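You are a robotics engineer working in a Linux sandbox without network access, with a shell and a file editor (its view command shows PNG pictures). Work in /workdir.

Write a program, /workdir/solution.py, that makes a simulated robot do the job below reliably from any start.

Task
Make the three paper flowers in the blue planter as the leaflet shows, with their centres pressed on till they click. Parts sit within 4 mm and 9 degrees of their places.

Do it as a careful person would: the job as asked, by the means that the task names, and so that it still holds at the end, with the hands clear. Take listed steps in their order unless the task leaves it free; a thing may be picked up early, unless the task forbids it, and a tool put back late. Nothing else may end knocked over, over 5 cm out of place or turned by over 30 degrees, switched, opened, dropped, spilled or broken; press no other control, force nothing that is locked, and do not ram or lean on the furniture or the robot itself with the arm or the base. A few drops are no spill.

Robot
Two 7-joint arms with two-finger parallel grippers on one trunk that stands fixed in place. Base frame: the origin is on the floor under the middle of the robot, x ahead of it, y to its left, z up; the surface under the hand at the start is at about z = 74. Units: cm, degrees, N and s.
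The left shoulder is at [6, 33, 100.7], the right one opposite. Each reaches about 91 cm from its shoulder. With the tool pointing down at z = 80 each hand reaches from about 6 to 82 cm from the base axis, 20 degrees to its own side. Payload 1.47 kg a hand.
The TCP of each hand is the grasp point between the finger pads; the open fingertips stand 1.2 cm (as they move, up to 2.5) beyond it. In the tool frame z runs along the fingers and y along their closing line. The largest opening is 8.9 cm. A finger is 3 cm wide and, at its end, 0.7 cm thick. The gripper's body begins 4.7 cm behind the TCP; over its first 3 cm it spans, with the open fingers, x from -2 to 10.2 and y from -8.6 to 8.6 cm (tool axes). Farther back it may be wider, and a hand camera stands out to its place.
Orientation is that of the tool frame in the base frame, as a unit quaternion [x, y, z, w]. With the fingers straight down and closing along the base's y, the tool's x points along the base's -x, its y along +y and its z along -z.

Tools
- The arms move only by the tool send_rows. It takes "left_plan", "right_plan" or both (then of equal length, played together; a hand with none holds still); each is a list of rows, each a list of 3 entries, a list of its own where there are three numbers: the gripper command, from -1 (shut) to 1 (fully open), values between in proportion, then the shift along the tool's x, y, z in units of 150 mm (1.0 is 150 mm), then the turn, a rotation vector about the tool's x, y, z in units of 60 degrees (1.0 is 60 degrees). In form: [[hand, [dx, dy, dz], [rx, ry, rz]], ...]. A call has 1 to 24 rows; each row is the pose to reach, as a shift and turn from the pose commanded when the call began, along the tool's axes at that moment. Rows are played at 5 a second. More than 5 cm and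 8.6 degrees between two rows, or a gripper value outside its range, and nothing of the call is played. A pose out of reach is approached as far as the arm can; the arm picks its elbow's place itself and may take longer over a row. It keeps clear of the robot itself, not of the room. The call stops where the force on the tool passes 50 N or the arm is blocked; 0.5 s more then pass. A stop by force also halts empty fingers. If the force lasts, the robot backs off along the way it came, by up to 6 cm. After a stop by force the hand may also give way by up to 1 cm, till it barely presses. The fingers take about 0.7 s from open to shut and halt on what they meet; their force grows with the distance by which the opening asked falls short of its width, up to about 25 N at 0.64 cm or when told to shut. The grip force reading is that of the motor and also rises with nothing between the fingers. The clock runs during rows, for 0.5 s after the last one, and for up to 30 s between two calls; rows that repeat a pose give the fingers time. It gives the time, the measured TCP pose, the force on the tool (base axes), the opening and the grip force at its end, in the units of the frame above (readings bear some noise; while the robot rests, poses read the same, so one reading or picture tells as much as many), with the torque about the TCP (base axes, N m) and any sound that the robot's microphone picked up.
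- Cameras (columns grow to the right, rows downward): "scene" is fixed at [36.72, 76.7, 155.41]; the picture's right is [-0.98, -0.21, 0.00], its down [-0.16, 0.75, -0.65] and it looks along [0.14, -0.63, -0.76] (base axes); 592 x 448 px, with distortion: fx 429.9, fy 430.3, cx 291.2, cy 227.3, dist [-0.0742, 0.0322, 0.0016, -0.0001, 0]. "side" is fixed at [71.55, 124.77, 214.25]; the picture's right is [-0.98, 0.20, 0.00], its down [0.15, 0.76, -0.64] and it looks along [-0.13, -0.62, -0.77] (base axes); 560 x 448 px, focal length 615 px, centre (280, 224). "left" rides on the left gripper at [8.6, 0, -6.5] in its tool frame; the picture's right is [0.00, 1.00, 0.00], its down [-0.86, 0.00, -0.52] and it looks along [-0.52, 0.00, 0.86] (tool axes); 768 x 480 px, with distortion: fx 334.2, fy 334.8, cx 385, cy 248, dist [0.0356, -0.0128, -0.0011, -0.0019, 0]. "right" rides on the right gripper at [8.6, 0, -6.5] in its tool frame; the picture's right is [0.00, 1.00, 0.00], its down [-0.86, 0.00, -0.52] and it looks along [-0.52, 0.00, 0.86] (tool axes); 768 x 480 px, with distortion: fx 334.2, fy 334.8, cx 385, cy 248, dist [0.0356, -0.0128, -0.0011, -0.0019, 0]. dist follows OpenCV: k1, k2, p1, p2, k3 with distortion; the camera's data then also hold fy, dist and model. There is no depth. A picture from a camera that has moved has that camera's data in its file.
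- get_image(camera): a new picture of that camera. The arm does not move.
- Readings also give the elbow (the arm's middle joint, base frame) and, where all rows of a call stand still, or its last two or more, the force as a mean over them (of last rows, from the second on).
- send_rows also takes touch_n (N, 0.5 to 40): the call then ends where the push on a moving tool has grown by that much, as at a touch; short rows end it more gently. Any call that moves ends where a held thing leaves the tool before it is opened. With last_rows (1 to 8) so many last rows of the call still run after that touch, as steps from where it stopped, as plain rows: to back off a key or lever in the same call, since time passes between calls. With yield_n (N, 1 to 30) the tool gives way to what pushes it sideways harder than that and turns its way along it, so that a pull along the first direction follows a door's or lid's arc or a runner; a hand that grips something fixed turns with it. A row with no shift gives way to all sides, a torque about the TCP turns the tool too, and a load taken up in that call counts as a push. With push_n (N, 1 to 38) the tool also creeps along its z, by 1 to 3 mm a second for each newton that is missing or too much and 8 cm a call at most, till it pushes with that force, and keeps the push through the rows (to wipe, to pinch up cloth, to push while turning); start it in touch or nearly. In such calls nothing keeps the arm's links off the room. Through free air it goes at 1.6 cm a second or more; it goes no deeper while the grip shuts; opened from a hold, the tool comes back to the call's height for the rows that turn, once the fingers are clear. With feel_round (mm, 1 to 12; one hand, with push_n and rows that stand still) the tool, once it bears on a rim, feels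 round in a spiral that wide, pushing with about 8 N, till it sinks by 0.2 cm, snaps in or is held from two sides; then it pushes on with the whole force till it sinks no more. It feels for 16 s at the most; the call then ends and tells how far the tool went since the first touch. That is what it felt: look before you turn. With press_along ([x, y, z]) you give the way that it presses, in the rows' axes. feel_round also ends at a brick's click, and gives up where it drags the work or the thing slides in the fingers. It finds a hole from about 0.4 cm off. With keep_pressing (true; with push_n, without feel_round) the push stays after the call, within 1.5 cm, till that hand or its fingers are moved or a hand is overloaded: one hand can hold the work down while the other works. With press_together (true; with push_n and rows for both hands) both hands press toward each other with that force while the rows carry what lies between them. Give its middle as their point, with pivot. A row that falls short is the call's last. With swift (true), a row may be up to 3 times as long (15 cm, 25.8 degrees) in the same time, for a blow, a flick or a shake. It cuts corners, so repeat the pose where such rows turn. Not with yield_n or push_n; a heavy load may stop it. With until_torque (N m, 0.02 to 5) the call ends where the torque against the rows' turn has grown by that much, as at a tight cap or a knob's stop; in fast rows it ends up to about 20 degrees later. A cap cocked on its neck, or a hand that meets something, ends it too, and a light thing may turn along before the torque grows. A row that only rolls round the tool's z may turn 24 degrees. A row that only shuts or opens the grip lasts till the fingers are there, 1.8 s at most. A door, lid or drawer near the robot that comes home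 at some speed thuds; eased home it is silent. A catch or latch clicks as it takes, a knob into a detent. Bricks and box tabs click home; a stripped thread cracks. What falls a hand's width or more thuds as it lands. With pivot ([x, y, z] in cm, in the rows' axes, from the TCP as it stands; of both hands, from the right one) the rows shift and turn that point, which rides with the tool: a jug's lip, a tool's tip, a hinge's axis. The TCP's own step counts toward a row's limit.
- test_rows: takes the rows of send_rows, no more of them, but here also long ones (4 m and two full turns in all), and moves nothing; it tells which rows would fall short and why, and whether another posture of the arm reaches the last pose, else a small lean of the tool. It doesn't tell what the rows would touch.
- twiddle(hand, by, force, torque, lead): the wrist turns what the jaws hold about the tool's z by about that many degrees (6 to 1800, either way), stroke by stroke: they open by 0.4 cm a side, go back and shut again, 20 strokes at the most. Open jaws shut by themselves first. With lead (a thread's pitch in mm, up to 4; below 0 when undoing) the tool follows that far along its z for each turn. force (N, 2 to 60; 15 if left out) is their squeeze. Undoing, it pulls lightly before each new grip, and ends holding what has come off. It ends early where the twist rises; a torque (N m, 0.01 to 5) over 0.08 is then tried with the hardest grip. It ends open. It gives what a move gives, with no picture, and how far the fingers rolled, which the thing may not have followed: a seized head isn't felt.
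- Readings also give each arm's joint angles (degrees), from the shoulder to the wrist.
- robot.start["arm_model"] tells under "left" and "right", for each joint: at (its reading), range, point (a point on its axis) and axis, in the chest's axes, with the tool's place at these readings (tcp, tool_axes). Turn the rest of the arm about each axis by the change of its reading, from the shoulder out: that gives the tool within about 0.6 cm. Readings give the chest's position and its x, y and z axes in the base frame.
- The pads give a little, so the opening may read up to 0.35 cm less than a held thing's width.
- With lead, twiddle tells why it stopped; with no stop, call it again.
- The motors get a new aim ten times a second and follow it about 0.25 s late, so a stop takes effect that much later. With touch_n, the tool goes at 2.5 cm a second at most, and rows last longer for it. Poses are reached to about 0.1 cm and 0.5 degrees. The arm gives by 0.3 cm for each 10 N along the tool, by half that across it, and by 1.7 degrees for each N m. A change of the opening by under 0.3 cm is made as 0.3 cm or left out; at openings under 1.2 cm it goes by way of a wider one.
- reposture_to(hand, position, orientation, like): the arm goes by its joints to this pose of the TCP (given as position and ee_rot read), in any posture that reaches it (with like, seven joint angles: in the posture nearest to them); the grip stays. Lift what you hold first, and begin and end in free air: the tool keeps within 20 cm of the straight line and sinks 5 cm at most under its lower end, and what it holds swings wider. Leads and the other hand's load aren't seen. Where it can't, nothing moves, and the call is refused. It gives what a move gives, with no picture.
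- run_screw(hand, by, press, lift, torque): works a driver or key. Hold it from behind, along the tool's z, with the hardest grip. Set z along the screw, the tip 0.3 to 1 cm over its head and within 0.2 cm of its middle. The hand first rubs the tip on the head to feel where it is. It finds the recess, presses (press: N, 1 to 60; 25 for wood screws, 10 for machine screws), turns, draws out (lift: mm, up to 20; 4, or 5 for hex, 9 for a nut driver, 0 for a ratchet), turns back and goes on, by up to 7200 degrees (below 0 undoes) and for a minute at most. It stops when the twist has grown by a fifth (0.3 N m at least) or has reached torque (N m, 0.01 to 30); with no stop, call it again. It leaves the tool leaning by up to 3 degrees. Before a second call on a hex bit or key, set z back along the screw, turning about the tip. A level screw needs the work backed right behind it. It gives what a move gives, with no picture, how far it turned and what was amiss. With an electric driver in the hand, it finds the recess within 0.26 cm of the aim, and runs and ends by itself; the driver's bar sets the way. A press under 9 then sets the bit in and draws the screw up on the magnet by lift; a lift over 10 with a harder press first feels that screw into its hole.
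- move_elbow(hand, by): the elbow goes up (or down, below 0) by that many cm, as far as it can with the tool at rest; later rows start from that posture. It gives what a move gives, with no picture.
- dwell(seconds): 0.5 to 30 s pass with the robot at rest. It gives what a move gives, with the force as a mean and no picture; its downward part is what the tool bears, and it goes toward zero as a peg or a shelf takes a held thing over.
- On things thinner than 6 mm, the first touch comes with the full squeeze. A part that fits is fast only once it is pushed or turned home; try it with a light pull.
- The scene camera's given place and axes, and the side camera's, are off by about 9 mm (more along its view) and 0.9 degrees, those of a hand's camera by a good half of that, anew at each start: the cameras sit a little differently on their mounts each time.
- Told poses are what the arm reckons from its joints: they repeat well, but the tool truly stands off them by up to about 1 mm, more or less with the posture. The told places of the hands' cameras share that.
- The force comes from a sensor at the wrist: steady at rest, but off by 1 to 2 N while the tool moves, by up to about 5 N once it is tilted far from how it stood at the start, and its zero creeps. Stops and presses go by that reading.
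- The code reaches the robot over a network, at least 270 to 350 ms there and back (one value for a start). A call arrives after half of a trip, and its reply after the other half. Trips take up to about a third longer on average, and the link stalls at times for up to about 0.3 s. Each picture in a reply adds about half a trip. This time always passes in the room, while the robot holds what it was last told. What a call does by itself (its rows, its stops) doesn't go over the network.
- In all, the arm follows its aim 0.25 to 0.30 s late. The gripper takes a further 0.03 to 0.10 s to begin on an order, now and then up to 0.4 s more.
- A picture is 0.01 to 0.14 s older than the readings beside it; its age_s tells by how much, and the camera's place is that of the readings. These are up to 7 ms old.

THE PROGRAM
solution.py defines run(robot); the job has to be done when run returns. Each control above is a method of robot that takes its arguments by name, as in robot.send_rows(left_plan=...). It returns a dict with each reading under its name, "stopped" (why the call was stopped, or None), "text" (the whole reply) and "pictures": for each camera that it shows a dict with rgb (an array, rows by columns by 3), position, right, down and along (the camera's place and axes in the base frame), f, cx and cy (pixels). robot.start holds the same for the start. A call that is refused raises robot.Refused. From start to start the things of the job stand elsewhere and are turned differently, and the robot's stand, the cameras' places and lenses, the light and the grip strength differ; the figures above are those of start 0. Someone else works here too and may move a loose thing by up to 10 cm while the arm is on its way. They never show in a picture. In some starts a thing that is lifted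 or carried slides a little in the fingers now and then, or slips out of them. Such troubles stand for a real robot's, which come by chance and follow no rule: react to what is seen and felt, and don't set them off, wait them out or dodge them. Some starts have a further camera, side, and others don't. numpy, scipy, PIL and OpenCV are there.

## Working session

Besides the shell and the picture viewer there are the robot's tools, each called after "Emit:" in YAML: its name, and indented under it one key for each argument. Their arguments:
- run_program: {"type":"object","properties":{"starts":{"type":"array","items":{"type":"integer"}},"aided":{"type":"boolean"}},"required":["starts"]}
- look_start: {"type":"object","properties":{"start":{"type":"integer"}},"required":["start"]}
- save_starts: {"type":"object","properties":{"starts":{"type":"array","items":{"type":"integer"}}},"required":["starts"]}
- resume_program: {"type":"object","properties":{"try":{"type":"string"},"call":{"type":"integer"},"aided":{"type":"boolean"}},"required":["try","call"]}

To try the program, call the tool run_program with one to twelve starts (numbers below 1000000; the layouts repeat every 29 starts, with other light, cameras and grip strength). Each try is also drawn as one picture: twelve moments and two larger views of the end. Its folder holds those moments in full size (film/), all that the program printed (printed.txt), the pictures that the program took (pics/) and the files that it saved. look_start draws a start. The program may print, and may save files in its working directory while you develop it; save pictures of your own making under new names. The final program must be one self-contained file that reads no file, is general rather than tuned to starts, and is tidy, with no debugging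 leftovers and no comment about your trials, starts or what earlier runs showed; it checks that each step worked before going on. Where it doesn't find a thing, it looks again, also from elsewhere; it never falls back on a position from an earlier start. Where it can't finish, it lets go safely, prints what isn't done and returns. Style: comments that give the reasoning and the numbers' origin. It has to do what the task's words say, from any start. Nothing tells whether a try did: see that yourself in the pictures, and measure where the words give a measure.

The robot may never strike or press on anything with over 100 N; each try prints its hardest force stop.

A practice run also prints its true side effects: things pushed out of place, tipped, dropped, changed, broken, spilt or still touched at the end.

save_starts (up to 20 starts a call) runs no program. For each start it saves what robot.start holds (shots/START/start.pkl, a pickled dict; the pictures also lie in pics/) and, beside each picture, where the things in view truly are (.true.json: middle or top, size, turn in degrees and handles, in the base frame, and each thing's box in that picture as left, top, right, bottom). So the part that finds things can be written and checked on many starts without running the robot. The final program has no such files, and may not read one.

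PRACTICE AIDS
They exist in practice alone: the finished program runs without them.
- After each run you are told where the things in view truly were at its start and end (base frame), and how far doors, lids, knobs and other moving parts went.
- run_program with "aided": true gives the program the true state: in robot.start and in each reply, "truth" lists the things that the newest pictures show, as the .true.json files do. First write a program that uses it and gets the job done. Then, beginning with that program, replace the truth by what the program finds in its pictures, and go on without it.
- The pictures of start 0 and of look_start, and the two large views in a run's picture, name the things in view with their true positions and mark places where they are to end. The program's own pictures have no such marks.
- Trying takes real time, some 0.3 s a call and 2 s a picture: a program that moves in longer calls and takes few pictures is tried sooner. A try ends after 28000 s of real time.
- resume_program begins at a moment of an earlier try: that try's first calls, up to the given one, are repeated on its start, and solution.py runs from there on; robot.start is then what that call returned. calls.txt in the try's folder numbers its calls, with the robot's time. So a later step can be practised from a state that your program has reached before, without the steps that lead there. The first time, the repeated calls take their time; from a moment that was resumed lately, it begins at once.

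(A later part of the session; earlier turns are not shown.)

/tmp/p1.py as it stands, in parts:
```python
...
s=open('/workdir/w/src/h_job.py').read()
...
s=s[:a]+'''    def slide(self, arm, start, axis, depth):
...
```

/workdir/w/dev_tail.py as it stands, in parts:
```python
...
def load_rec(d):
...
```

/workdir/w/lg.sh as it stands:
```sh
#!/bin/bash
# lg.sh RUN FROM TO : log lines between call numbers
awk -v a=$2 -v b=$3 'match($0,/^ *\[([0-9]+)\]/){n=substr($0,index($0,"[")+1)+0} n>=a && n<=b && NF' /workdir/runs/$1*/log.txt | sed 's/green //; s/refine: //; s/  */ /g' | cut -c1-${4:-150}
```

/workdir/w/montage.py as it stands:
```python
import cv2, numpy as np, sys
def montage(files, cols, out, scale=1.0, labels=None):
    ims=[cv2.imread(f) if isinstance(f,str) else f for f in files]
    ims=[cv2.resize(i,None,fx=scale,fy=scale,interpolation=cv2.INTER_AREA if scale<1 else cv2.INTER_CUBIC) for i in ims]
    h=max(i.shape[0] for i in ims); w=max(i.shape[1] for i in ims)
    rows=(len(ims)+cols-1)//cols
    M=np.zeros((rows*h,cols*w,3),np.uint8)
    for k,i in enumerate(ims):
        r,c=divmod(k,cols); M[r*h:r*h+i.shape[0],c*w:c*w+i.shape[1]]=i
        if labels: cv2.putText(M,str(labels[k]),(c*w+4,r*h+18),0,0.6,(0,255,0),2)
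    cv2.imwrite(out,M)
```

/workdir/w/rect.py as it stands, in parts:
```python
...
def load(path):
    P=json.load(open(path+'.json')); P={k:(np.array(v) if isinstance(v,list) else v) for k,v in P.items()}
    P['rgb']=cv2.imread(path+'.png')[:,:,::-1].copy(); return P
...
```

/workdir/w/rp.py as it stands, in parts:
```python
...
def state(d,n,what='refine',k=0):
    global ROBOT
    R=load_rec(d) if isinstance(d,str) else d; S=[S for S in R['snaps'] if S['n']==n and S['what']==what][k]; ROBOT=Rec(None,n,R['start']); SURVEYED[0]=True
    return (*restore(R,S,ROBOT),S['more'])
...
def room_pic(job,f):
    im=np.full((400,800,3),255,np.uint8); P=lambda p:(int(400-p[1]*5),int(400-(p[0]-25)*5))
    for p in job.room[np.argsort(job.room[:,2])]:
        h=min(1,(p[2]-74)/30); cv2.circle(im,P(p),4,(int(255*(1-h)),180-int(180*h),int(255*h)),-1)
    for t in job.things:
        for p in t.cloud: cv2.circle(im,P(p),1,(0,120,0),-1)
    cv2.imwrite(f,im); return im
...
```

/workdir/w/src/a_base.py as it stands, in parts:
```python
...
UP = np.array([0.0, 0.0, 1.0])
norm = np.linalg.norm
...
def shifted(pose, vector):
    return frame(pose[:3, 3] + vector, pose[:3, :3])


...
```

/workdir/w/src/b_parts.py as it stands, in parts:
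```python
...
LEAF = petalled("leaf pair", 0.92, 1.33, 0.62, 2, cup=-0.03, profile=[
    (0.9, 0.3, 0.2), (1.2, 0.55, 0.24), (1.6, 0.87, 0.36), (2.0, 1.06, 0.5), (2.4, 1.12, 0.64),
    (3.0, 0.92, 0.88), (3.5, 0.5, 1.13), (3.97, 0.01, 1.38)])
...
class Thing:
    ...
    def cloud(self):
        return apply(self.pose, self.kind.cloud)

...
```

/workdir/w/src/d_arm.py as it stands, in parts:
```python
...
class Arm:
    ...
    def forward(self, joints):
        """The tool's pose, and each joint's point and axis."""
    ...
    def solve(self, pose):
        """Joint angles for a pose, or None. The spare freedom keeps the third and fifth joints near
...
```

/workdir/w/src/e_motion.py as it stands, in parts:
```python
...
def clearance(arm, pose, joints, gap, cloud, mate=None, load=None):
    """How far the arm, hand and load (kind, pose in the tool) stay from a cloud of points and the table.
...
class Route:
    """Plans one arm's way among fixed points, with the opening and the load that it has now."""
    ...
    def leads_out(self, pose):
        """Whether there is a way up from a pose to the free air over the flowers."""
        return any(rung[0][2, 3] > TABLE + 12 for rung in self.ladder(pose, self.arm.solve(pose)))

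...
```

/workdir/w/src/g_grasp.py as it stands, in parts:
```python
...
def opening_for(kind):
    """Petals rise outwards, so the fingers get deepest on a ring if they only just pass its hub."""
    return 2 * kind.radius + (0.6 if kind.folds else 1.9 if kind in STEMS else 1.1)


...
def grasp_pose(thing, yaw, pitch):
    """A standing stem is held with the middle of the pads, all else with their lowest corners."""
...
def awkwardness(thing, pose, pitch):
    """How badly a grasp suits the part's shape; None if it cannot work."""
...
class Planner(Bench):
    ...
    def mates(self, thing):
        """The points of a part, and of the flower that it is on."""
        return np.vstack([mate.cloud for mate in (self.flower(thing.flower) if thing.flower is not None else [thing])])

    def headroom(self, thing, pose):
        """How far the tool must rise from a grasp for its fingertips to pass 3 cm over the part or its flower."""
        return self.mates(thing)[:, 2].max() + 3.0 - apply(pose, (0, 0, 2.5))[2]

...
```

Emit:
run_program:
  starts: [29,33,39,40,45,42,53,54]
  aided: true

```text
start 29: the program ran to its end; ended at 1421 s after 766 calls; force stops 0; side effects: none; picture: runs/036_start29/film.png
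truly, at the start (base frame, cm): flower planter middle [56.9, 13.2, 76.3], turned -81.0 degrees; short stem middle [54.9, 33.5, 81.6], turned 90.0 degrees; leaf pair middle [50.1, -22.6, 75.4], turned -21.0 degrees; large petal ring middle [42.5, 37.4, 74.7], turned -169.0 degrees; small petal ring middle [62.4, -17.3, 75.4], turned -139.0 degrees; tall stem middle [76.1, 33.5, 83.6], turned 90.0 degrees; leaf pair middle [87.6, -16.7, 74.7], turned -79.0 degrees; large petal ring middle [76.1, 44.5, 75.5], turned 90.0 degrees; small petal ring middle [44.0, -10.2, 74.6], turned 27.0 degrees; short stem middle [65.5, 33.5, 81.6], turned 90.0 degrees; leaf pair middle [66.3, -33.4, 74.7], turned 154.0 degrees; large petal ring middle [57.7, 46.9, 75.5], turned -123.0 degrees; small petal ring middle [74.3, -12.4, 75.4], turned 33.0 degrees; flower centre middle [66.8, 7.4, 74.8], turned -154.0 degrees; flower centre middle [62.5, -6.5, 75.6], turned -31.0 degrees; flower centre middle [71.0, -5.6, 75.6], turned 36.0 degrees
truly, at the end (base frame, cm): flower planter middle [56.9, 13.2, 76.3], turned -81.0 degrees; short stem middle [55.5, 21.9, 82.0], turned 69.0 degrees; leaf pair middle [55.6, 21.9, 81.2], turned -47.0 degrees; large petal ring middle [55.5, 21.9, 86.4], turned 99.0 degrees; small petal ring middle [55.5, 21.9, 87.5], turned 159.0 degrees; tall stem middle [56.9, 13.2, 84.0], turned 70.0 degrees; leaf pair middle [56.8, 13.2, 81.2], turned -46.0 degrees; large petal ring middle [56.8, 13.2, 90.4], turned 51.0 degrees; small petal ring middle [56.9, 13.2, 91.5], turned 98.0 degrees; short stem middle [58.2, 4.5, 82.0], turned 2.0 degrees; leaf pair middle [58.2, 4.4, 81.2], turned -46.0 degrees; large petal ring middle [58.3, 4.5, 86.4], turned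 144.0 degrees; small petal ring middle [58.3, 4.5, 87.5], turned 39.0 degrees; flower centre middle [58.2, 4.5, 88.9], turned -118.0 degrees; flower centre middle [55.5, 21.9, 88.9], turned 12.0 degrees; flower centre middle [56.9, 13.2, 92.9], turned 38.0 degrees
Done: the three flowers are made.
calls 766 cpu 154

start 33: the program ran to its end; ended at 1535 s after 832 calls; force stops 0; side effects: none; picture: runs/036_start33/film.png
truly, at the start (base frame, cm): flower planter middle [54.7, 2.9, 76.3], turned -88.0 degrees; short stem middle [49.9, 23.5, 81.6], turned 90.0 degrees; leaf pair middle [54.6, -38.9, 74.9], turned 92.0 degrees; large petal ring middle [46.6, 32.4, 75.5], turned -135.0 degrees; small petal ring middle [58.0, -25.1, 75.5], turned 3.0 degrees; tall stem middle [71.1, 23.5, 83.6], turned 90.0 degrees; leaf pair middle [64.9, -33.9, 75.5], turned 172.0 degrees; large petal ring middle [71.1, 34.5, 75.5], turned 90.0 degrees; small petal ring middle [40.0, -28.3, 74.6], turned -65.0 degrees; short stem middle [60.5, 23.5, 81.6], turned 90.0 degrees; leaf pair middle [86.4, -29.2, 74.7], turned 130.0 degrees; large petal ring middle [60.5, 34.5, 75.5], turned 90.0 degrees; small petal ring middle [67.5, -24.4, 75.4], turned -97.0 degrees; flower centre middle [62.7, -0.8, 74.8], turned 100.0 degrees; flower centre middle [61.3, -9.9, 74.8], turned -143.0 degrees; flower centre middle [67.0, 14.0, 74.8], turned 134.0 degrees
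truly, at the end (base frame, cm): flower planter middle [54.7, 2.9, 76.3], turned -88.0 degrees; short stem middle [54.5, 11.7, 82.0], turned 81.0 degrees; leaf pair middle [54.5, 11.8, 81.2], turned -53.0 degrees; large petal ring middle [54.5, 11.8, 86.4], turned 137.0 degrees; small petal ring middle [54.5, 11.8, 87.5], turned -29.0 degrees; tall stem middle [54.8, 2.9, 84.0], turned 62.0 degrees; leaf pair middle [55.0, -5.8, 81.2], turned -52.0 degrees; large petal ring middle [54.7, 2.9, 90.4], turned 47.0 degrees; small petal ring middle [54.7, 2.9, 91.5], turned -27.0 degrees; short stem middle [55.0, -5.9, 82.0], turned 47.0 degrees; leaf pair middle [54.8, 2.9, 81.2], turned 127.0 degrees; large petal ring middle [55.0, -5.9, 86.4], turned 2.0 degrees; small petal ring middle [55.0, -5.9, 87.5], turned -88.0 degrees; flower centre middle [54.5, 11.7, 88.9], turned 166.0 degrees; flower centre middle [54.8, 2.9, 92.9], turned 20.0 degrees; flower centre middle [55.0, -5.9, 88.9], turned 125.0 degrees
Aside yellow centre [62.6  -0.7  74.81]
Trying again: the fingers did not get hold of the yellow centre.
Trying again: the yellow centre is no longer where it was.
Done: the three flowers are made.
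calls 831 cpu 164

start 39: the program ran to its end; ended at 947 s after 502 calls; force stops 0; side effects: none; picture: runs/036_start39/film.png
truly, at the start (base frame, cm): flower planter middle [50.5, 6.8, 76.3], turned -99.0 degrees; short stem middle [49.9, 28.5, 81.6], turned 90.0 degrees; leaf pair middle [84.0, -28.7, 74.7], turned 12.0 degrees; large petal ring middle [37.1, 32.0, 74.7], turned -157.0 degrees; small petal ring middle [56.5, -19.4, 75.4], turned -11.0 degrees; tall stem middle [71.1, 28.5, 83.6], turned 90.0 degrees; leaf pair middle [59.1, -29.1, 75.5], turned 126.0 degrees; large petal ring middle [71.1, 39.5, 75.5], turned 90.0 degrees; small petal ring middle [39.2, -18.7, 74.6], turned -40.0 degrees; short stem middle [60.5, 28.5, 81.6], turned 90.0 degrees; leaf pair middle [49.0, -37.4, 74.7], turned -155.0 degrees; large petal ring middle [60.5, 39.5, 75.5], turned 90.0 degrees; small petal ring middle [70.2, -14.5, 75.4], turned 30.0 degrees; flower centre middle [58.8, -0.1, 74.8], turned 125.0 degrees; flower centre middle [58.5, -8.5, 75.6], turned 133.0 degrees; flower centre middle [72.1, 6.0, 74.8], turned -172.0 degrees
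truly, at the end (base frame, cm): flower planter middle [50.5, 6.7, 76.3], turned -98.0 degrees; short stem middle [49.3, -2.0, 82.0], turned 55.0 degrees; leaf pair middle [84.0, -28.7, 74.7], turned 12.0 degrees; large petal ring middle [37.1, 32.0, 74.7], turned -157.0 degrees; small petal ring middle [56.5, -19.4, 75.4], turned -11.0 degrees; tall stem middle [35.0, 13.2, 74.8], turned 178.0 degrees; leaf pair middle [59.1, -29.1, 75.5], turned 126.0 degrees; large petal ring middle [71.1, 39.5, 75.5], turned 90.0 degrees; small petal ring middle [39.2, -18.7, 74.6], turned -40.0 degrees; short stem middle [60.5, 28.5, 81.6], turned 90.0 degrees; leaf pair middle [49.0, -37.4, 74.7], turned -155.0 degrees; large petal ring middle [60.5, 39.5, 75.5], turned 90.0 degrees; small petal ring middle [70.2, -14.5, 75.4], turned 30.0 degrees; flower centre middle [58.8, -0.1, 74.8], turned 125.0 degrees; flower centre middle [58.5, -8.5, 75.6], turned 133.0 degrees; flower centre middle [72.1, 6.0, 74.8], turned -172.0 degrees
Trying again: the left arm fell short.
Trying again: the green short stem is no longer where it was.
Trying again: the green short stem is no longer where it was.
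Trying again: the right arm fell short.
Trying again: the green short stem is no longer where it was.
cut short
calls 501 cpu 90

start 40: the program ran to its end; ended at 1384 s after 723 calls; force stops 0; side effects: none; picture: runs/036_start40/film.png
truly, at the start (base frame, cm): flower planter middle [60.5, -7.0, 76.3], turned -94.0 degrees; short stem middle [54.9, 13.5, 81.6], turned 90.0 degrees; leaf pair middle [63.1, -53.8, 74.7], turned -109.0 degrees; large petal ring middle [41.8, 18.7, 74.7], turned 50.0 degrees; small petal ring middle [65.5, -32.2, 75.4], turned -53.0 degrees; tall stem middle [76.1, 13.5, 83.6], turned 90.0 degrees; leaf pair middle [53.4, -47.9, 75.1], turned 36.0 degrees; large petal ring middle [76.0, 21.2, 75.5], turned 163.0 degrees; small petal ring middle [56.0, -32.9, 75.4], turned -172.0 degrees; short stem middle [65.5, 13.5, 81.6], turned 90.0 degrees; leaf pair middle [77.6, -46.1, 75.5], turned 72.0 degrees; large petal ring middle [61.2, 23.8, 75.5], turned -161.0 degrees; small petal ring middle [77.8, -36.8, 75.4], turned -62.0 degrees; flower centre middle [60.4, -23.1, 75.6], turned -122.0 degrees; flower centre middle [52.2, -13.0, 74.8], turned -152.0 degrees; flower centre middle [77.3, -20.3, 74.8], turned -40.0 degrees
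truly, at the end (base frame, cm): flower planter middle [60.5, -7.0, 76.3], turned -94.0 degrees; short stem middle [59.9, -15.8, 82.0], turned 96.0 degrees; leaf pair middle [61.3, 1.8, 81.2], turned -60.0 degrees; large petal ring middle [59.9, -15.7, 86.4], turned -5.0 degrees; small petal ring middle [59.9, -15.7, 87.5], turned -34.0 degrees; tall stem middle [60.5, -7.0, 84.0], turned 75.0 degrees; leaf pair middle [59.8, -15.8, 81.2], turned -59.0 degrees; large petal ring middle [60.5, -7.0, 90.4], turned 131.0 degrees; small petal ring middle [60.6, -7.0, 91.5], turned -154.0 degrees; short stem middle [61.2, 1.8, 82.0], turned 76.0 degrees; leaf pair middle [60.5, -7.0, 81.2], turned 123.0 degrees; large petal ring middle [61.3, 1.8, 86.4], turned -140.0 degrees; small petal ring middle [61.3, 1.8, 87.5], turned 25.0 degrees; flower centre middle [61.2, 1.8, 88.9], turned 102.0 degrees; flower centre middle [59.9, -15.8, 88.9], turned -129.0 degrees; flower centre middle [60.5, -7.0, 92.9], turned -102.0 degrees
Done: the three flowers are made.
calls 721 cpu 136

start 45: the program ran to its end; ended at 1364 s after 758 calls; force stops 0; side effects: none; picture: runs/036_start45/film.png
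truly, at the start (base frame, cm): flower planter middle [52.3, 2.8, 76.3], turned -89.0 degrees; short stem middle [49.4, 21.4, 81.6], turned 91.0 degrees; leaf pair middle [40.3, -36.7, 74.7], turned -138.0 degrees; large petal ring middle [49.1, 32.4, 75.5], turned 91.0 degrees; small petal ring middle [57.6, -20.7, 75.4], turned -158.0 degrees; tall stem middle [70.6, 21.8, 83.6], turned 91.0 degrees; leaf pair middle [57.7, -44.8, 74.7], turned -105.0 degrees; large petal ring middle [70.3, 32.8, 75.5], turned 91.0 degrees; small petal ring middle [38.8, -24.3, 74.6], turned -124.0 degrees; short stem middle [60.0, 21.6, 81.6], turned 91.0 degrees; leaf pair middle [81.8, -30.2, 74.7], turned -46.0 degrees; large petal ring middle [59.7, 32.6, 75.5], turned 91.0 degrees; small petal ring middle [70.5, -25.5, 75.4], turned 90.0 degrees; flower centre middle [54.3, -13.3, 75.6], turned -75.0 degrees; flower centre middle [59.6, -5.1, 74.8], turned 61.0 degrees; flower centre middle [72.5, 9.0, 74.8], turned -73.0 degrees
truly, at the end (base frame, cm): flower planter middle [52.3, 2.8, 76.3], turned -89.0 degrees; short stem middle [52.2, 11.6, 82.0], turned 101.0 degrees; leaf pair middle [52.1, 11.7, 81.2], turned -55.0 degrees; large petal ring middle [52.1, 11.6, 86.4], turned 90.0 degrees; small petal ring middle [52.2, 11.6, 87.5], turned 150.0 degrees; tall stem middle [52.3, 2.8, 84.0], turned 61.0 degrees; leaf pair middle [52.5, -5.9, 81.2], turned 127.0 degrees; large petal ring middle [52.3, 2.8, 90.4], turned 45.0 degrees; small petal ring middle [52.3, 2.7, 91.5], turned -90.0 degrees; short stem middle [52.4, -6.0, 82.0], turned 102.0 degrees; leaf pair middle [52.3, 2.8, 81.2], turned -53.0 degrees; large petal ring middle [52.4, -6.0, 86.4], turned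 91.0 degrees; small petal ring middle [52.5, -6.0, 87.5], turned 91.0 degrees; flower centre middle [52.4, -6.0, 88.9], turned -72.0 degrees; flower centre middle [52.2, 11.6, 88.9], turned -173.0 degrees; flower centre middle [52.3, 2.8, 92.9], turned -61.0 degrees
Aside yellow centre [59.5  -5.22 74.81]
Done: the three flowers are made.
calls 757 cpu 154

start 42: the program ran to its end; ended at 526 s after 283 calls; force stops 0; side effects: none; picture: runs/036_start42/film.png
truly, at the start (base frame, cm): flower planter middle [60.6, 3.6, 76.3], turned -75.0 degrees; short stem middle [54.9, 23.5, 81.6], turned 90.0 degrees; leaf pair middle [52.9, -36.4, 75.5], turned -89.0 degrees; large petal ring middle [52.9, 31.5, 75.5], turned 116.0 degrees; small petal ring middle [68.0, -24.8, 75.4], turned -51.0 degrees; tall stem middle [76.1, 23.5, 83.6], turned 90.0 degrees; leaf pair middle [91.7, -25.6, 74.7], turned -171.0 degrees; large petal ring middle [76.1, 34.5, 75.5], turned 90.0 degrees; small petal ring middle [49.7, -27.3, 75.1], turned -141.0 degrees; short stem middle [65.5, 23.5, 81.6], turned 90.0 degrees; leaf pair middle [73.7, -41.7, 74.7], turned -136.0 degrees; large petal ring middle [65.5, 34.5, 75.5], turned 90.0 degrees; small petal ring middle [75.5, -25.5, 75.4], turned 90.0 degrees; flower centre middle [58.2, -15.5, 75.6], turned -124.0 degrees; flower centre middle [65.0, -13.1, 75.6], turned 44.0 degrees; flower centre middle [73.7, -4.9, 74.8], turned -141.0 degrees
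truly, at the end (base frame, cm): flower planter middle [60.6, 3.6, 76.3], turned -75.0 degrees; short stem middle [58.3, 12.2, 82.0], turned 76.0 degrees; leaf pair middle [58.3, 12.2, 81.2], turned -40.0 degrees; large petal ring middle [52.9, 31.5, 75.5], turned 116.0 degrees; small petal ring middle [68.0, -24.8, 75.4], turned -51.0 degrees; tall stem middle [60.6, 3.6, 84.0], turned 74.0 degrees; leaf pair middle [91.7, -25.6, 74.7], turned -171.0 degrees; large petal ring middle [76.1, 34.5, 75.5], turned 90.0 degrees; small petal ring middle [49.7, -27.3, 75.1], turned -141.0 degrees; short stem middle [62.8, -4.9, 82.0], turned 97.0 degrees; leaf pair middle [62.8, -4.9, 81.2], turned -39.0 degrees; large petal ring middle [65.5, 34.5, 75.5], turned 90.0 degrees; small petal ring middle [75.5, -25.5, 75.4], turned 90.0 degrees; flower centre middle [58.2, -15.5, 75.6], turned -124.0 degrees; flower centre middle [65.0, -13.1, 75.6], turned 44.0 degrees; flower centre middle [73.7, -4.9, 74.8], turned -141.0 degrees
Trying again: no way to take hold of the green leaf pair.
Trying again: no way to get at the green leaf pair.
Trying again: no way to get at the green leaf pair.
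Trying again: no way to get at the green leaf pair.
Trying again: no way to get at the green leaf pair.
Trying again: no way to get at the green leaf pair.
Trying again: no way to get at the green leaf pair.
cut short
calls 283 cpu 55

start 53: the program ran to its end; ended at 1326 s after 718 calls; force stops 0; side effects: none; picture: runs/036_start53/film.png
truly, at the start (base frame, cm): flower planter middle [52.2, -7.9, 76.3], turned -85.0 degrees; short stem middle [49.9, 13.5, 81.6], turned 90.0 degrees; leaf pair middle [37.0, -45.3, 74.7], turned 102.0 degrees; large petal ring middle [36.5, 16.0, 74.7], turned 0.0 degrees; small petal ring middle [57.7, -33.1, 75.4], turned -77.0 degrees; tall stem middle [71.1, 13.5, 83.6], turned 90.0 degrees; leaf pair middle [87.2, -39.1, 74.7], turned 143.0 degrees; large petal ring middle [71.1, 24.5, 75.5], turned 90.0 degrees; small petal ring middle [44.8, -36.5, 75.1], turned -125.0 degrees; short stem middle [60.5, 13.5, 81.6], turned 90.0 degrees; leaf pair middle [65.5, -54.2, 74.7], turned -177.0 degrees; large petal ring middle [60.5, 24.5, 75.5], turned 90.0 degrees; small petal ring middle [68.0, -39.7, 75.4], turned -10.0 degrees; flower centre middle [40.9, -25.0, 74.8], turned -145.0 degrees; flower centre middle [62.9, -17.5, 74.8], turned -142.0 degrees; flower centre middle [71.1, 1.8, 74.8], turned 136.0 degrees
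truly, at the end (base frame, cm): flower planter middle [52.2, -7.9, 76.3], turned -85.0 degrees; short stem middle [51.4, 0.9, 82.0], turned 50.0 degrees; leaf pair middle [51.4, 0.8, 81.2], turned -49.0 degrees; large petal ring middle [51.4, 0.8, 86.4], turned -37.0 degrees; small petal ring middle [51.4, 0.8, 87.5], turned -140.0 degrees; tall stem middle [52.2, -7.9, 84.0], turned 90.0 degrees; leaf pair middle [52.2, -7.9, 81.2], turned 131.0 degrees; large petal ring middle [52.2, -7.8, 90.4], turned 50.0 degrees; small petal ring middle [52.2, -7.9, 91.5], turned 36.0 degrees; short stem middle [53.0, -16.6, 82.0], turned 86.0 degrees; leaf pair middle [52.9, -16.7, 81.2], turned -51.0 degrees; large petal ring middle [53.0, -16.6, 86.4], turned 50.0 degrees; small petal ring middle [53.0, -16.6, 87.5], turned 96.0 degrees; flower centre middle [51.4, 0.9, 88.9], turned -169.0 degrees; flower centre middle [53.0, -16.6, 88.9], turned -154.0 degrees; flower centre middle [52.2, -7.9, 92.9], turned 147.0 degrees
Done: the three flowers are made.
calls 716 cpu 132

start 54: the program ran to its end; ended at 1490 s after 792 calls; force stops 0; side effects: none; picture: runs/036_start54/film.png
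truly, at the start (base frame, cm): flower planter middle [50.7, -1.6, 76.3], turned -75.0 degrees; short stem middle [49.9, 18.5, 81.6], turned 90.0 degrees; leaf pair middle [54.3, -43.0, 75.2], turned -91.0 degrees; large petal ring middle [37.6, 19.6, 74.7], turned 111.0 degrees; small petal ring middle [64.7, -30.4, 75.4], turned -177.0 degrees; tall stem middle [71.1, 18.5, 83.6], turned 90.0 degrees; leaf pair middle [70.6, -43.0, 75.0], turned 5.0 degrees; large petal ring middle [72.6, 26.8, 75.6], turned -173.0 degrees; small petal ring middle [47.9, -26.4, 75.4], turned 45.0 degrees; short stem middle [60.5, 18.5, 81.6], turned 90.0 degrees; leaf pair middle [46.5, -49.8, 74.7], turned -155.0 degrees; large petal ring middle [60.5, 29.5, 75.5], turned 90.0 degrees; small petal ring middle [73.0, -27.4, 75.4], turned 79.0 degrees; flower centre middle [49.8, -18.8, 75.6], turned -158.0 degrees; flower centre middle [59.8, -10.2, 74.8], turned 107.0 degrees; flower centre middle [71.5, -9.4, 74.8], turned -177.0 degrees
truly, at the end (base frame, cm): flower planter middle [50.7, -1.6, 76.3], turned -75.0 degrees; short stem middle [48.4, 6.9, 82.0], turned 56.0 degrees; leaf pair middle [53.0, -10.1, 81.2], turned 140.0 degrees; large petal ring middle [48.4, 6.9, 86.4], turned 105.0 degrees; small petal ring middle [48.4, 6.9, 87.5], turned 105.0 degrees; tall stem middle [50.7, -1.6, 84.0], turned 73.0 degrees; leaf pair middle [50.6, -1.6, 81.2], turned 141.0 degrees; large petal ring middle [50.7, -1.5, 90.4], turned 152.0 degrees; small petal ring middle [50.7, -1.5, 91.5], turned 47.0 degrees; short stem middle [52.9, -10.1, 82.0], turned 96.0 degrees; leaf pair middle [48.4, 6.9, 81.2], turned 141.0 degrees; large petal ring middle [52.9, -10.1, 86.4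], turned 16.0 degrees; small petal ring middle [52.9, -10.1, 87.5], turned 106.0 degrees; flower centre middle [52.9, -10.1, 88.9], turned -124.0 degrees; flower centre middle [48.4, 6.9, 88.9], turned 149.0 degrees; flower centre middle [50.7, -1.6, 92.9], turned 150.0 degrees
Aside yellow centre [ 59.73 -10.27  74.99]
Trying again: the orange small ring is no longer where it was.
Trying again: the orange small ring is no longer where it was.
Done: the three flowers are made.
calls 791 cpu 187
```

```bash
cd /workdir/w; ./lg.sh 036_start42 255 290 170; echo ------; grep -n "leaf" ../runs/031_start13/log.txt | head -5; echo; ./lg.sh 036_start39 55 175 160
```

```text
[258] 2v leaf pair [ 91.66 -25.43 73.95] y10 t1 mf 0.00 | err [-0.05 0.17 -0.05] yaw 1 tilt 0
[258] obstacle: None
Trying again: no way to get at the leaf pair.
[262] 2v leaf pair [ 91.65 -25.42 74.07] y9 t1 mf 0.00 | err [-0.05 0.17 0.07] yaw 0 tilt 0
[262] obstacle: None
Trying again: no way to get at the leaf pair.
[266] 2v leaf pair [ 91.65 -25.43 74.01] y9 t1 mf 0.00 | err [-0.05 0.16 0.01] yaw 0 tilt 0
[266] obstacle: None
Trying again: no way to get at the leaf pair.
[270] 2v leaf pair [ 91.66 -25.4 74.08] y9 t1 mf 0.01 | err [-0.05 0.19 0.08] yaw 0 tilt 0
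[270] obstacle: None
Trying again: no way to get at the leaf pair.
[274] 2v leaf pair [ 91.67 -25.43 74.03] y10 t1 mf 0.00 | err [-0.04 0.17 0.03] yaw 1 tilt 0
[274] obstacle: None
Trying again: no way to get at the leaf pair.
[278] 2v leaf pair [ 91.66 -25.42 74.02] y10 t1 mf 0.00 | err [-0.05 0.17 0.02] yaw 1 tilt 0
[278] obstacle: None
Trying again: no way to get at the leaf pair.
cut short
calls 283 cpu 55
------
8:     green leaf pair   [ 52.81 -36.46  74.73] y91 t1 mf 0.03 | err [-0.11 -0.05 -0.07] yaw -0 tilt 0
9:     green leaf pair   [ 73.68 -41.78  73.89] y44 t6 mf 0.03 | err [-0.06 -0.03 -0.12] yaw -0 tilt 0
10:     green leaf pair   [ 91.52 -25.65  73.95] y10 t4 mf 0.10 | err [-0.21 -0.02 -0.05] yaw 1 tilt 0
69:[157] choose: green leaf pair [ 53. -36.] cost 5.0 right (90, -38) True
74:[169] refine: 2v green leaf pair   [ 52.77 -36.39  74.73] y91 t1 mf 0.01 | err [-0.13  0.   -0.07] yaw -0 tilt 0

[60] calibrate: right True n 14 mount [ 0.17 -0.46 0.19] [-0.24 0.14 -0.26] off -0.22 pale blue planter [50.51 6.87 74. ] y81 t0 mf 1.00 | err [0.01 0.07 0.05] 
[60] survey: 
 pale blue planter [50.51 6.87 74. ] y81 t0 mf 1.00 | err [0.01 0.07 0.05] yaw 0 tilt 0
 tall stem [60.37 28.52 74.78] y2 t1 mf 0.06 | err [-10.63 -0.06 -0.03] yaw 0 tilt 0
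 short stem [49.89 28.37 74.9 ] y-2 t1 mf 0.02 | err [ 0. -0.02 0.1 ] yaw 0 tilt 0
 leaf pair [ 59.08 -29.04 74.69] y126 t2 mf 0.03 | err [-0.03 0.05 -0.11] yaw 0 tilt 0
 leaf pair [ 48.94 -37.38 73.92] y25 t4 mf 0.05 | err [-0.08 0.06 -0.08] yaw -0 tilt 0
 leaf pair [ 83.97 -28.72 73.89] y12 t1 mf 0.03 | err [-0.04 -0.01 -0.11] yaw -0 tilt 0
 pink large ring [37.02 31.96 74.06] y23 t0 mf 0.02 | err [-0.08 -0.05 0.11] yaw -0 tilt 0
 pink large ring [60.36 39.47 74.7 ] y-0 t0 mf 0.01 | err [-0.14 -0.03 -0.05] yaw -0 tilt 0
 purple large ring [70.98 39.48 74.77] y0 t1 mf 0.01 | err [-0.12 -0.04 0.02] yaw 0 tilt 0
 white small ring [ 56.49 -19.37 74.89] y49 t0 mf 0.06 | err [-0.01 0.03 0.14] yaw -0 tilt 0
 white small ring [ 70.21 -14.45 74.87] y31 t0 mf 0.06 | err [0.01 0.05 0.12] yaw 1 tilt 0
 orange small ring [ 39.17 -18.71 74.06] y20 t2 mf 0.08 | err [-0.05 -0.01 0.11] yaw 0 tilt 0
 yellow centre [58.5 -8.5 74.66] y10 t0 mf 0.06 | err [-0. 0. -0.14] yaw 0 tilt 0
 yellow centre [71.96 6.05 74.21] y-1 t0 mf 0.01 | err [-0.14 0.05 0.21] yaw 0 tilt 0
 yellow centre [58.68 -0. 74.23] y-13 t0 mf 0.04 | err [-0.12 0.09 0.23] yaw 0 tilt 0
 short stem [70.95 28.44 77.93] y13 t0 mf 0.18 | err [10.48 -0.07 3.13] yaw 0 tilt 0
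 room 5566 clock 101.0
[60] choose: short stem [50. 28.] cost 3.7 right (225, -30) True
[64] find_way_in: entry [49.2 -1.85 78.7 ] less hole [ 0.01 -0.02] axis [0. 0. 1.]
[69] 2v short stem [49.93 28.56 74.8 ] y-3 t0 mf 0.00 | err [0. 0.07 0. ] yaw 0 tilt 0
[69] choose: short stem [50. 29.] cost 3.6 right (225, -30) True
[71] 1v short stem [49.9 28.55 74.81] y-3 t0 mf 0.00 | err [-0.02 0.04 0.01] yaw 0 tilt 0
[75] take: gap 1.07 above plan 0.01 F [-0.4 -0.1 0.1]
[77] 1v short stem [49.97 28.58 80.73] y-3 t0 mf 0.00 | err [0.04 0.05 0.03] yaw 0 tilt 0
[77] check_hold: waist [0.06 0.02 0.65] lean -29.8 roll -0.1 gap 1.07
[79] 1v short stem [49.12 -1.89 83.21] y-38 t0 mf 0.00 | err [-0.05 0.03 0.01] yaw 0 tilt 0
[79] check_hold: waist [0.04 0.01 0.64] lean -30.1 roll 0.0 gap 1.07
[81] 1v short stem [49.16 -1.79 79.46] y-38 t0 mf 0.00 | err [-0.02 -0.03 0.06] yaw 0 tilt 0
[81] check_hold: waist [0.05 0.02 0.64] lean -30.0 roll -0.0 gap 1.07
[85] slide: gone 3.49/3.50 F [-0.3 0. 1. ]
[91] 2v short stem [49.17 -1.8 75.26] y-38 t0 mf 0.01 | err [-0.04 0.02 0.06] yaw 0 tilt 0
[91] inspect: short stem errors [0.06 0.04 0. ] clock 182.2 cpu 30
[91] choose: short stem [71. 28.] cost 3.7 left (150, -30) True
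[96] find_way_in: entry [51.64 15.48 78.7 ] less hole [-0.19 -0.1 ] axis [0. 0. 1.]
[103] 2v short stem [70.97 28.32 78.72] y10 t1 mf 0.24 | err [10.45 -0.11 3.92] yaw 0 tilt 0
[103] 2v short stem [70.96 28.32 78.74] y9 t1 mf 0.24 | err [10.45 -0.11 3.94] yaw 0 tilt 0
[103] make_out: True short stem [70.96 28.32 78.74] y9 t1 mf 0.24 | err [10.45 -0.11 3.94] yaw 0 tilt 0
[103] choose: short stem [71. 28.] cost 3.8 left (150, -30) True
[105] 1v short stem [71.25 28.27 78.74] y11 t2 mf 0.13 | err [10.58 -0.15 3.93] yaw 0 tilt 0
[109] take: gap 1.07 above plan -0.02 F [ 0.3 -0.1 0.2]
[111] 1v short stem [71.31 28.32 81.62] y11 t2 mf 0.00 | err [10.6 -0.05 6.81] yaw 0 tilt 0
[111] check_hold: waist [ 0.05 -0.03 0.6 ] lean -27.9 roll -0.2 gap 1.07
[113] 1v short stem [51.52 15.56 83.23] y41 t0 mf 0.00 | err [ -8.93 -12.95 8.43] yaw 0 tilt 0
[113] check_hold: waist [ 0.02 -0.01 0.59] lean -28.1 roll -0.2 gap 1.07
[116] 1v short stem [50.94 15.25 79.6 ] y43 t2 mf 0.12 | err [ -9.83 -13.29 4.79] yaw 0 tilt 0
[116] 1v short stem [51.38 15.46 80.56] y80 t4 mf 0.02 | err [ -9.59 -13.12 5.75] yaw 0 tilt 0
[116] check_hold: waist [-0.14 0.06 -0.72] lean -24.2 roll 0.7 gap 1.07
[118] slide: gone -1.82/3.50 F [0.2 0. 0.6]
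[121] slide: gone -1.82/3.50 F [0.4 0. 1. ]
[124] slide: gone -1.84/3.50 F [ 0.6 -0.1 1. ]
[127] slide: gone -1.82/3.50 F [ 0.3 -0.1 0.4]
[130] slide: gone -1.85/3.50 F [ 0.6 -0.3 0.5]
[133] slide: gone -1.80/3.50 F [0.6 0. 0.7]
[136] slide: gone -1.83/3.50 F [0.1 0.7 1.3]
[139] slide: gone -1.82/3.50 F [0.8 0.3 1.1]
[145] find_way_in: entry [51.65 15.47 78.7 ] less hole [-0.17 -0.1 ] axis [0. 0. 1.]
[147] 1v short stem [51.58 15.4 83.23] y43 t1 mf 0.02 | err [ -8.83 -13.08 8.43] yaw 0 tilt 0
[147] check_hold: waist [-0.11 0.07 -0.7 ] lean -24.7 roll 0.4 gap 1.07
Trying again: the left arm fell short.
[163] 2v short stem [31.96 6.96 75.44] y151 t95 mf 0.09 | err [-13.67 14.79 -7.12] yaw 0 tilt 0
[163] lay_down: done
[163] choose: short stem [35. 11.] cost 3.9 right (240, 15) True
[169] find_way_in: entry [51.77 15.48 78.7 ] less hole [-0.05 -0.1 ] axis [0. 0. 1.]
```

```bash
cd /workdir/w; grep -n "choose: green leaf" ../runs/031_start13/log.txt | head; ./lg.sh 036_start42 228 258 150; cat rp.py; python - <<'E'
import pickle,glob,numpy as np
for d in ['031_start13','036_start42','036_start39','036_start29','036_start53']:
    R=pickle.load(open(f'/workdir/runs/{d}/rec.pkl','rb')); s=R['start']
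    print(d,s['chest position'],np.round(s['chest axes'],3).tolist(), s['arm_model']['right']['point'][0])
E
```

```text
69:[157] choose: green leaf pair [ 53. -36.] cost 5.0 right (90, -38) True
75:[169] choose: green leaf pair [ 53. -36.] cost 4.8 right (90, -38) True
90:[204] choose: green leaf pair [ 74. -42.] cost 6.3 right (210, -38) True
96:[215] choose: green leaf pair [ 74. -42.] cost 5.6 right (210, -38) True
113:[255] choose: green leaf pair [ 91. -26.] cost 12.4 right (195, -46) False
115:[261] choose: green leaf pair [ 92. -26.] cost 11.8 right (195, -46) False
124:[281] choose: green leaf pair [38. -0.] cost 6.3 left (210, -38) True
130:[293] choose: green leaf pair [38. -0.] cost 6.1 left (210, -38) True
[228] 1v leaf pair [62.72 -4.71 91.31] y139 t0 mf 0.00 | err [-0.08 0.09 -0.09] yaw -2 tilt 3
[228] check_hold: waist [-0.94 -0.01 2.24] lean -37.6 roll 0.0 gap 1.68
[230] 1v leaf pair [62.85 -4.73 89.62] y140 t1 mf 0.00 | err [-0.05 0.07 -0.08] yaw -2 tilt 3
[230] check_hold: waist [-0.92 -0.01 2.22] lean -37.5 roll 0.0 gap 1.68
[234] slide: gone 3.23/8.35 F [-0.9 -0.4 2.5]
[237] slide: gone 3.22/8.35 F [-0.7 -0.2 2.5]
[242] slide: gone 8.40/8.35 F [-0.7 -0.2 1.5]
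[248] 2v leaf pair [62.76 -4.77 80.44] y141 t1 mf 0.00 | err [-0.03 0.13 -0.06] yaw 0 tilt 0
[248] inspect: leaf pair errors [-0.01 0.03 1.31] clock 471.8 cpu 48
[248] choose: leaf pair [ 92. -25.] cost 12.5 right (195, -46) False
[248] choose: leaf pair [ 92. -25.] cost 12.5 right (195, -46) False
[254] 2v leaf pair [ 91.66 -25.43 74.06] y10 t1 mf 0.00 | err [-0.05 0.16 0.06] yaw 1 tilt 0
Trying again: no way to take hold of the leaf pair.
[258] 2v leaf pair [ 91.66 -25.43 73.95] y10 t1 mf 0.00 | err [-0.05 0.17 -0.05] yaw 1 tilt 0
[258] obstacle: None
Trying again: no way to get at the leaf pair.
# offline replay: python rp.py RUN [upto] ; leaves JOB, ROBOT
import sys; sys.path.insert(0,"/workdir/w")
exec(''.join(open(f).read() for f in sorted(__import__('glob').glob('/workdir/w/src/*.py')))+open('/workdir/w/dev_tail.py').read())
from montage import montage
def show(p,pose,z=3):
    im=np.exp(p.tones+p.view.arm.table_colour)[...,:3]; g=im[...,2]; im=np.stack([im[...,1]*g,g,im[...,0]*g],-1)-4
    im=255*(np.clip(im,0,255)/255)**0.7*(0.45+0.55*p.weight[...,None])
    im=cv2.resize(im.astype(np.uint8),None,fx=z,fy=z,interpolation=cv2.INTER_CUBIC)
    for a,c in((p.seen,(255,255,0)),(p.draw(pose),(0,0,255))):
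        m=(cv2.resize(a,None,fx=z,fy=z,interpolation=cv2.INTER_LINEAR)>0.5).astype(np.uint8)
        cv2.drawContours(im,cv2.findContours(m,cv2.RETR_LIST,cv2.CHAIN_APPROX_NONE)[0],-1,c,1)
    return im
def state(d,n,what='refine',k=0):
    global ROBOT
    R=load_rec(d) if isinstance(d,str) else d; S=[S for S in R['snaps'] if S['n']==n and S['what']==what][k]; ROBOT=Rec(None,n,R['start']); SURVEYED[0]=True
    return (*restore(R,S,ROBOT),S['more'])
def calls(d,a,b):
    R=load_rec(d)
    for i,(n,kw,r) in [(i,x) for i,x in enumerate(R['log'],1+R.get('n0',0)) if a<=i<=b]:
        h=kw.get('hand') or kw.get('camera') or ('left' if 'left_plan' in kw else 'right')
        o={k:(np.round(v,1).tolist() if not isinstance(v,str) else v) for k,v in kw.items() if not k.endswith('_plan') and k!='hand'}
        if isinstance(r,str): print(i,n,h,o,'REFUSED',r[:300])
        elif n=='get_image': print(i,n,os.path.basename(r['pictures'][h]['file']))
        else: print(i,n,h,len(kw.get(h+'_plan',[])),{k:v for k,v in o.items() if k not in('position','orientation')},r[h+'_position'],'J',np.round(r[h+'_joint angles']).astype(int).tolist(),'F',r[h+'_force'],'gap',r[h+'_finger_gap'],(r['stopped'] or '')[:18],r.get('heard',''))
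def room_pic(job,f):
    im=np.full((400,800,3),255,np.uint8); P=lambda p:(int(400-p[1]*5),int(400-(p[0]-25)*5))
    for p in job.room[np.argsort(job.room[:,2])]:
        h=min(1,(p[2]-74)/30); cv2.circle(im,P(p),4,(int(255*(1-h)),180-int(180*h),int(255*h)),-1)
    for t in job.things:
        for p in t.cloud: cv2.circle(im,P(p),1,(0,120,0),-1)
    cv2.imwrite(f,im); return im
def fits(run,ns,f='a.png',z=3,redo=True):
    R=load_rec(run); ims=[]
    for n in ns:
        job,t,v,m=state(R,n)
        if redo: job.refine(t,v,m['spread'],m['joint'])
        ims+=[show(p,t.pose,z) for p in job.patches(t,v)]
    H=max(i.shape[0] for i in ims); W=max(i.shape[1] for i in ims); c=min(4,len(ims)); ims+= [ims[0]*0]*(-len(ims)%c)
    ims=[np.pad(i,((0,H-i.shape[0]),(0,W-i.shape[1]),(0,0))) for i in ims]
    cv2.imwrite(f,np.vstack([np.hstack(ims[i:i+c]) for i in range(0,len(ims),c)]))
031_start13 [0.02, 0.02, 100.7] [[1.0, 0.0, 0.0], [-0.0, 1.0, 0.0], [0.0, 0.0, 1.0]] [6.0, -33.0, 0.0]
036_start42 [-0.01, -0.0, 100.69] [[1.0, 0.0, 0.0], [-0.0, 1.0, 0.0], [0.0, 0.0, 1.0]] [6.0, -33.0, 0.0]
036_start39 [0.0, -0.01, 100.71] [[1.0, 0.0, 0.0], [0.0, 1.0, 0.0], [0.0, 0.0, 1.0]] [6.0, -33.0, 0.0]
036_start29 [-0.02, 0.02, 100.69] [[1.0, 0.0, 0.0], [-0.0, 1.0, 0.0], [0.0, 0.0, 1.0]] [6.0, -33.0, 0.0]
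036_start53 [-0.02, -0.01, 100.68] [[1.0, 0.0, 0.0], [-0.0, 1.0, 0.0], [0.0, 0.0, 1.0]] [6.0, -33.0, 0.0]
```

View /workdir/runs/036_start42/film.png

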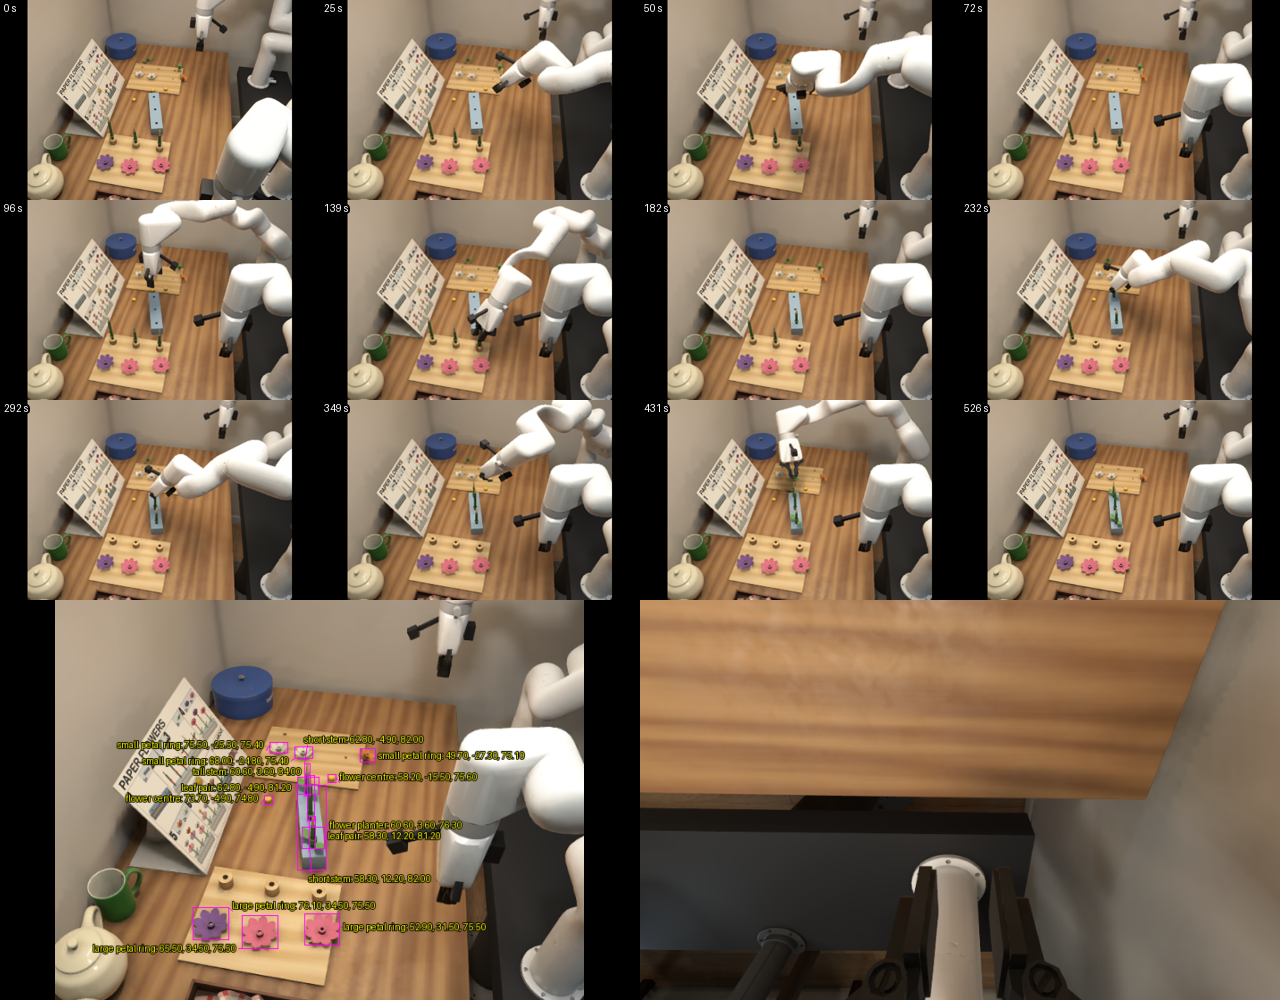

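```bash
cd /workdir/w; cat > t1.py <<'E'
exec(open('/workdir/w/rp.py').read())
R=load_rec('036_start42')
print([(S['n'],S['what']) for S in R['snaps'] if S['n']>240][:12])
job,t,v,m=state(R,254,'add')
t=[u for u in job.things if u.kind is LEAF and u.flower is None][0]
arm=job.arms[0]; cloud=job.cloud(arm,[t]); mate=job.mates(t)
print(t.pose[:3,3])
for pitch in (-38,-46,-55,-58,-62):
  for yaw in range(150,241,15):
    pose=grasp_pose(t,yaw,pitch); over=shifted(pose,UP*job.headroom(t,pose)); s=''
    for p in (pose,over):
        REACH=70; j=arm.solve(p); REACH=63.5
        if j is None: s+=' | none'; continue
        s+=' | reach %.1f j4 %.0f j6 %.0f room %.1f'%(norm(arm.forward(j)[1][5]-arm.shoulder),j[3],j[5],clearance(arm,p,j,opening_for(LEAF),cloud,mate))
    ok=arm.solve(over) is not None and Route(arm,cloud).leads_out(over)
    print(pitch,yaw,s,ok,round(awkwardness(t,pose,pitch),1))
room_pic(job,'a.png')
E
python t1.py
```

```text
[(248, 'refine'), (248, 'add'), (248, 'fetch'), (254, 'refine'), (254, 'add'), (258, 'refine'), (258, 'add'), (262, 'refine'), (262, 'add'), (266, 'refine'), (266, 'add'), (270, 'refine')]
[ 91.66 -25.43  74.06]
-38 150  | none | none False 1.2
-38 165  | none | none False 0.6
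-38 180  | reach 64.9 j4 24 j6 31 room 0.0 | reach 64.6 j4 34 j6 30 room 0.0 False 3.2
-38 195  | none | reach 64.7 j4 31 j6 32 room 0.5 False 3.1
-38 210  | none | none False 3.4
-38 225  | none | none False 0.8
-38 240  | none | none False 1.5
-46 150  | none | none False 1.8
-46 165  | reach 64.2 j4 40 j6 22 room 0.0 | reach 63.8 j4 44 j6 22 room 0.0 False 1.3
-46 180  | none | reach 62.8 j4 52 j6 10 room 0.0 False 3.9
-46 195  | reach 63.5 j4 46 j6 12 room 0.9 | reach 63.0 j4 50 j6 13 room 0.7 True 3.8
-46 210  | reach 64.6 j4 34 j6 28 room 2.0 | reach 64.2 j4 39 j6 28 room 2.1 False 4.0
-46 225  | none | none False 1.5
-46 240  | none | none False 2.1
-55 150  | reach 64.8 j4 29 j6 36 room 0.0 | reach 64.4 j4 37 j6 35 room 0.0 False 2.6
-55 165  | reach 63.6 j4 46 j6 15 room 0.0 | reach 63.1 j4 50 j6 15 room 0.0 False 2.0
-55 180  | none | none False 4.6
-55 195  | none | none False 4.6
-55 210  | reach 63.9 j4 43 j6 21 room 1.5 | reach 63.4 j4 48 j6 21 room 2.4 True 4.8
-55 225  | none | none False 2.3
-55 240  | none | none False 2.9
-58 150  | reach 64.6 j4 33 j6 35 room 0.0 | reach 64.2 j4 39 j6 34 room 0.0 False 2.8
-58 165  | reach 63.6 j4 46 j6 15 room 0.0 | reach 63.1 j4 50 j6 15 room 0.0 False 2.3
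-58 180  | none | none False 4.9
-58 195  | none | none False 4.8
-58 210  | reach 63.7 j4 45 j6 21 room 1.4 | reach 63.3 j4 49 j6 21 room 2.5 True 5.0
-58 225  | none | reach 64.9 j4 25 j6 43 room 2.2 False 2.5
-58 240  | none | none False 3.1
-62 150  | reach 64.4 j4 37 j6 35 room 0.0 | reach 64.0 j4 42 j6 34 room 0.0 False 3.2
-62 165  | reach 63.5 j4 46 j6 17 room 0.0 | reach 63.0 j4 50 j6 16 room 0.0 False 2.6
-62 180  | none | none False 5.2
-62 195  | none | none False 5.1
-62 210  | reach 63.6 j4 46 j6 22 room 0.9 | reach 63.1 j4 50 j6 22 room 2.7 True 5.4
-62 225  | none | reach 64.7 j4 31 j6 42 room 2.3 False 2.8
-62 240  | none | none False 3.5
```

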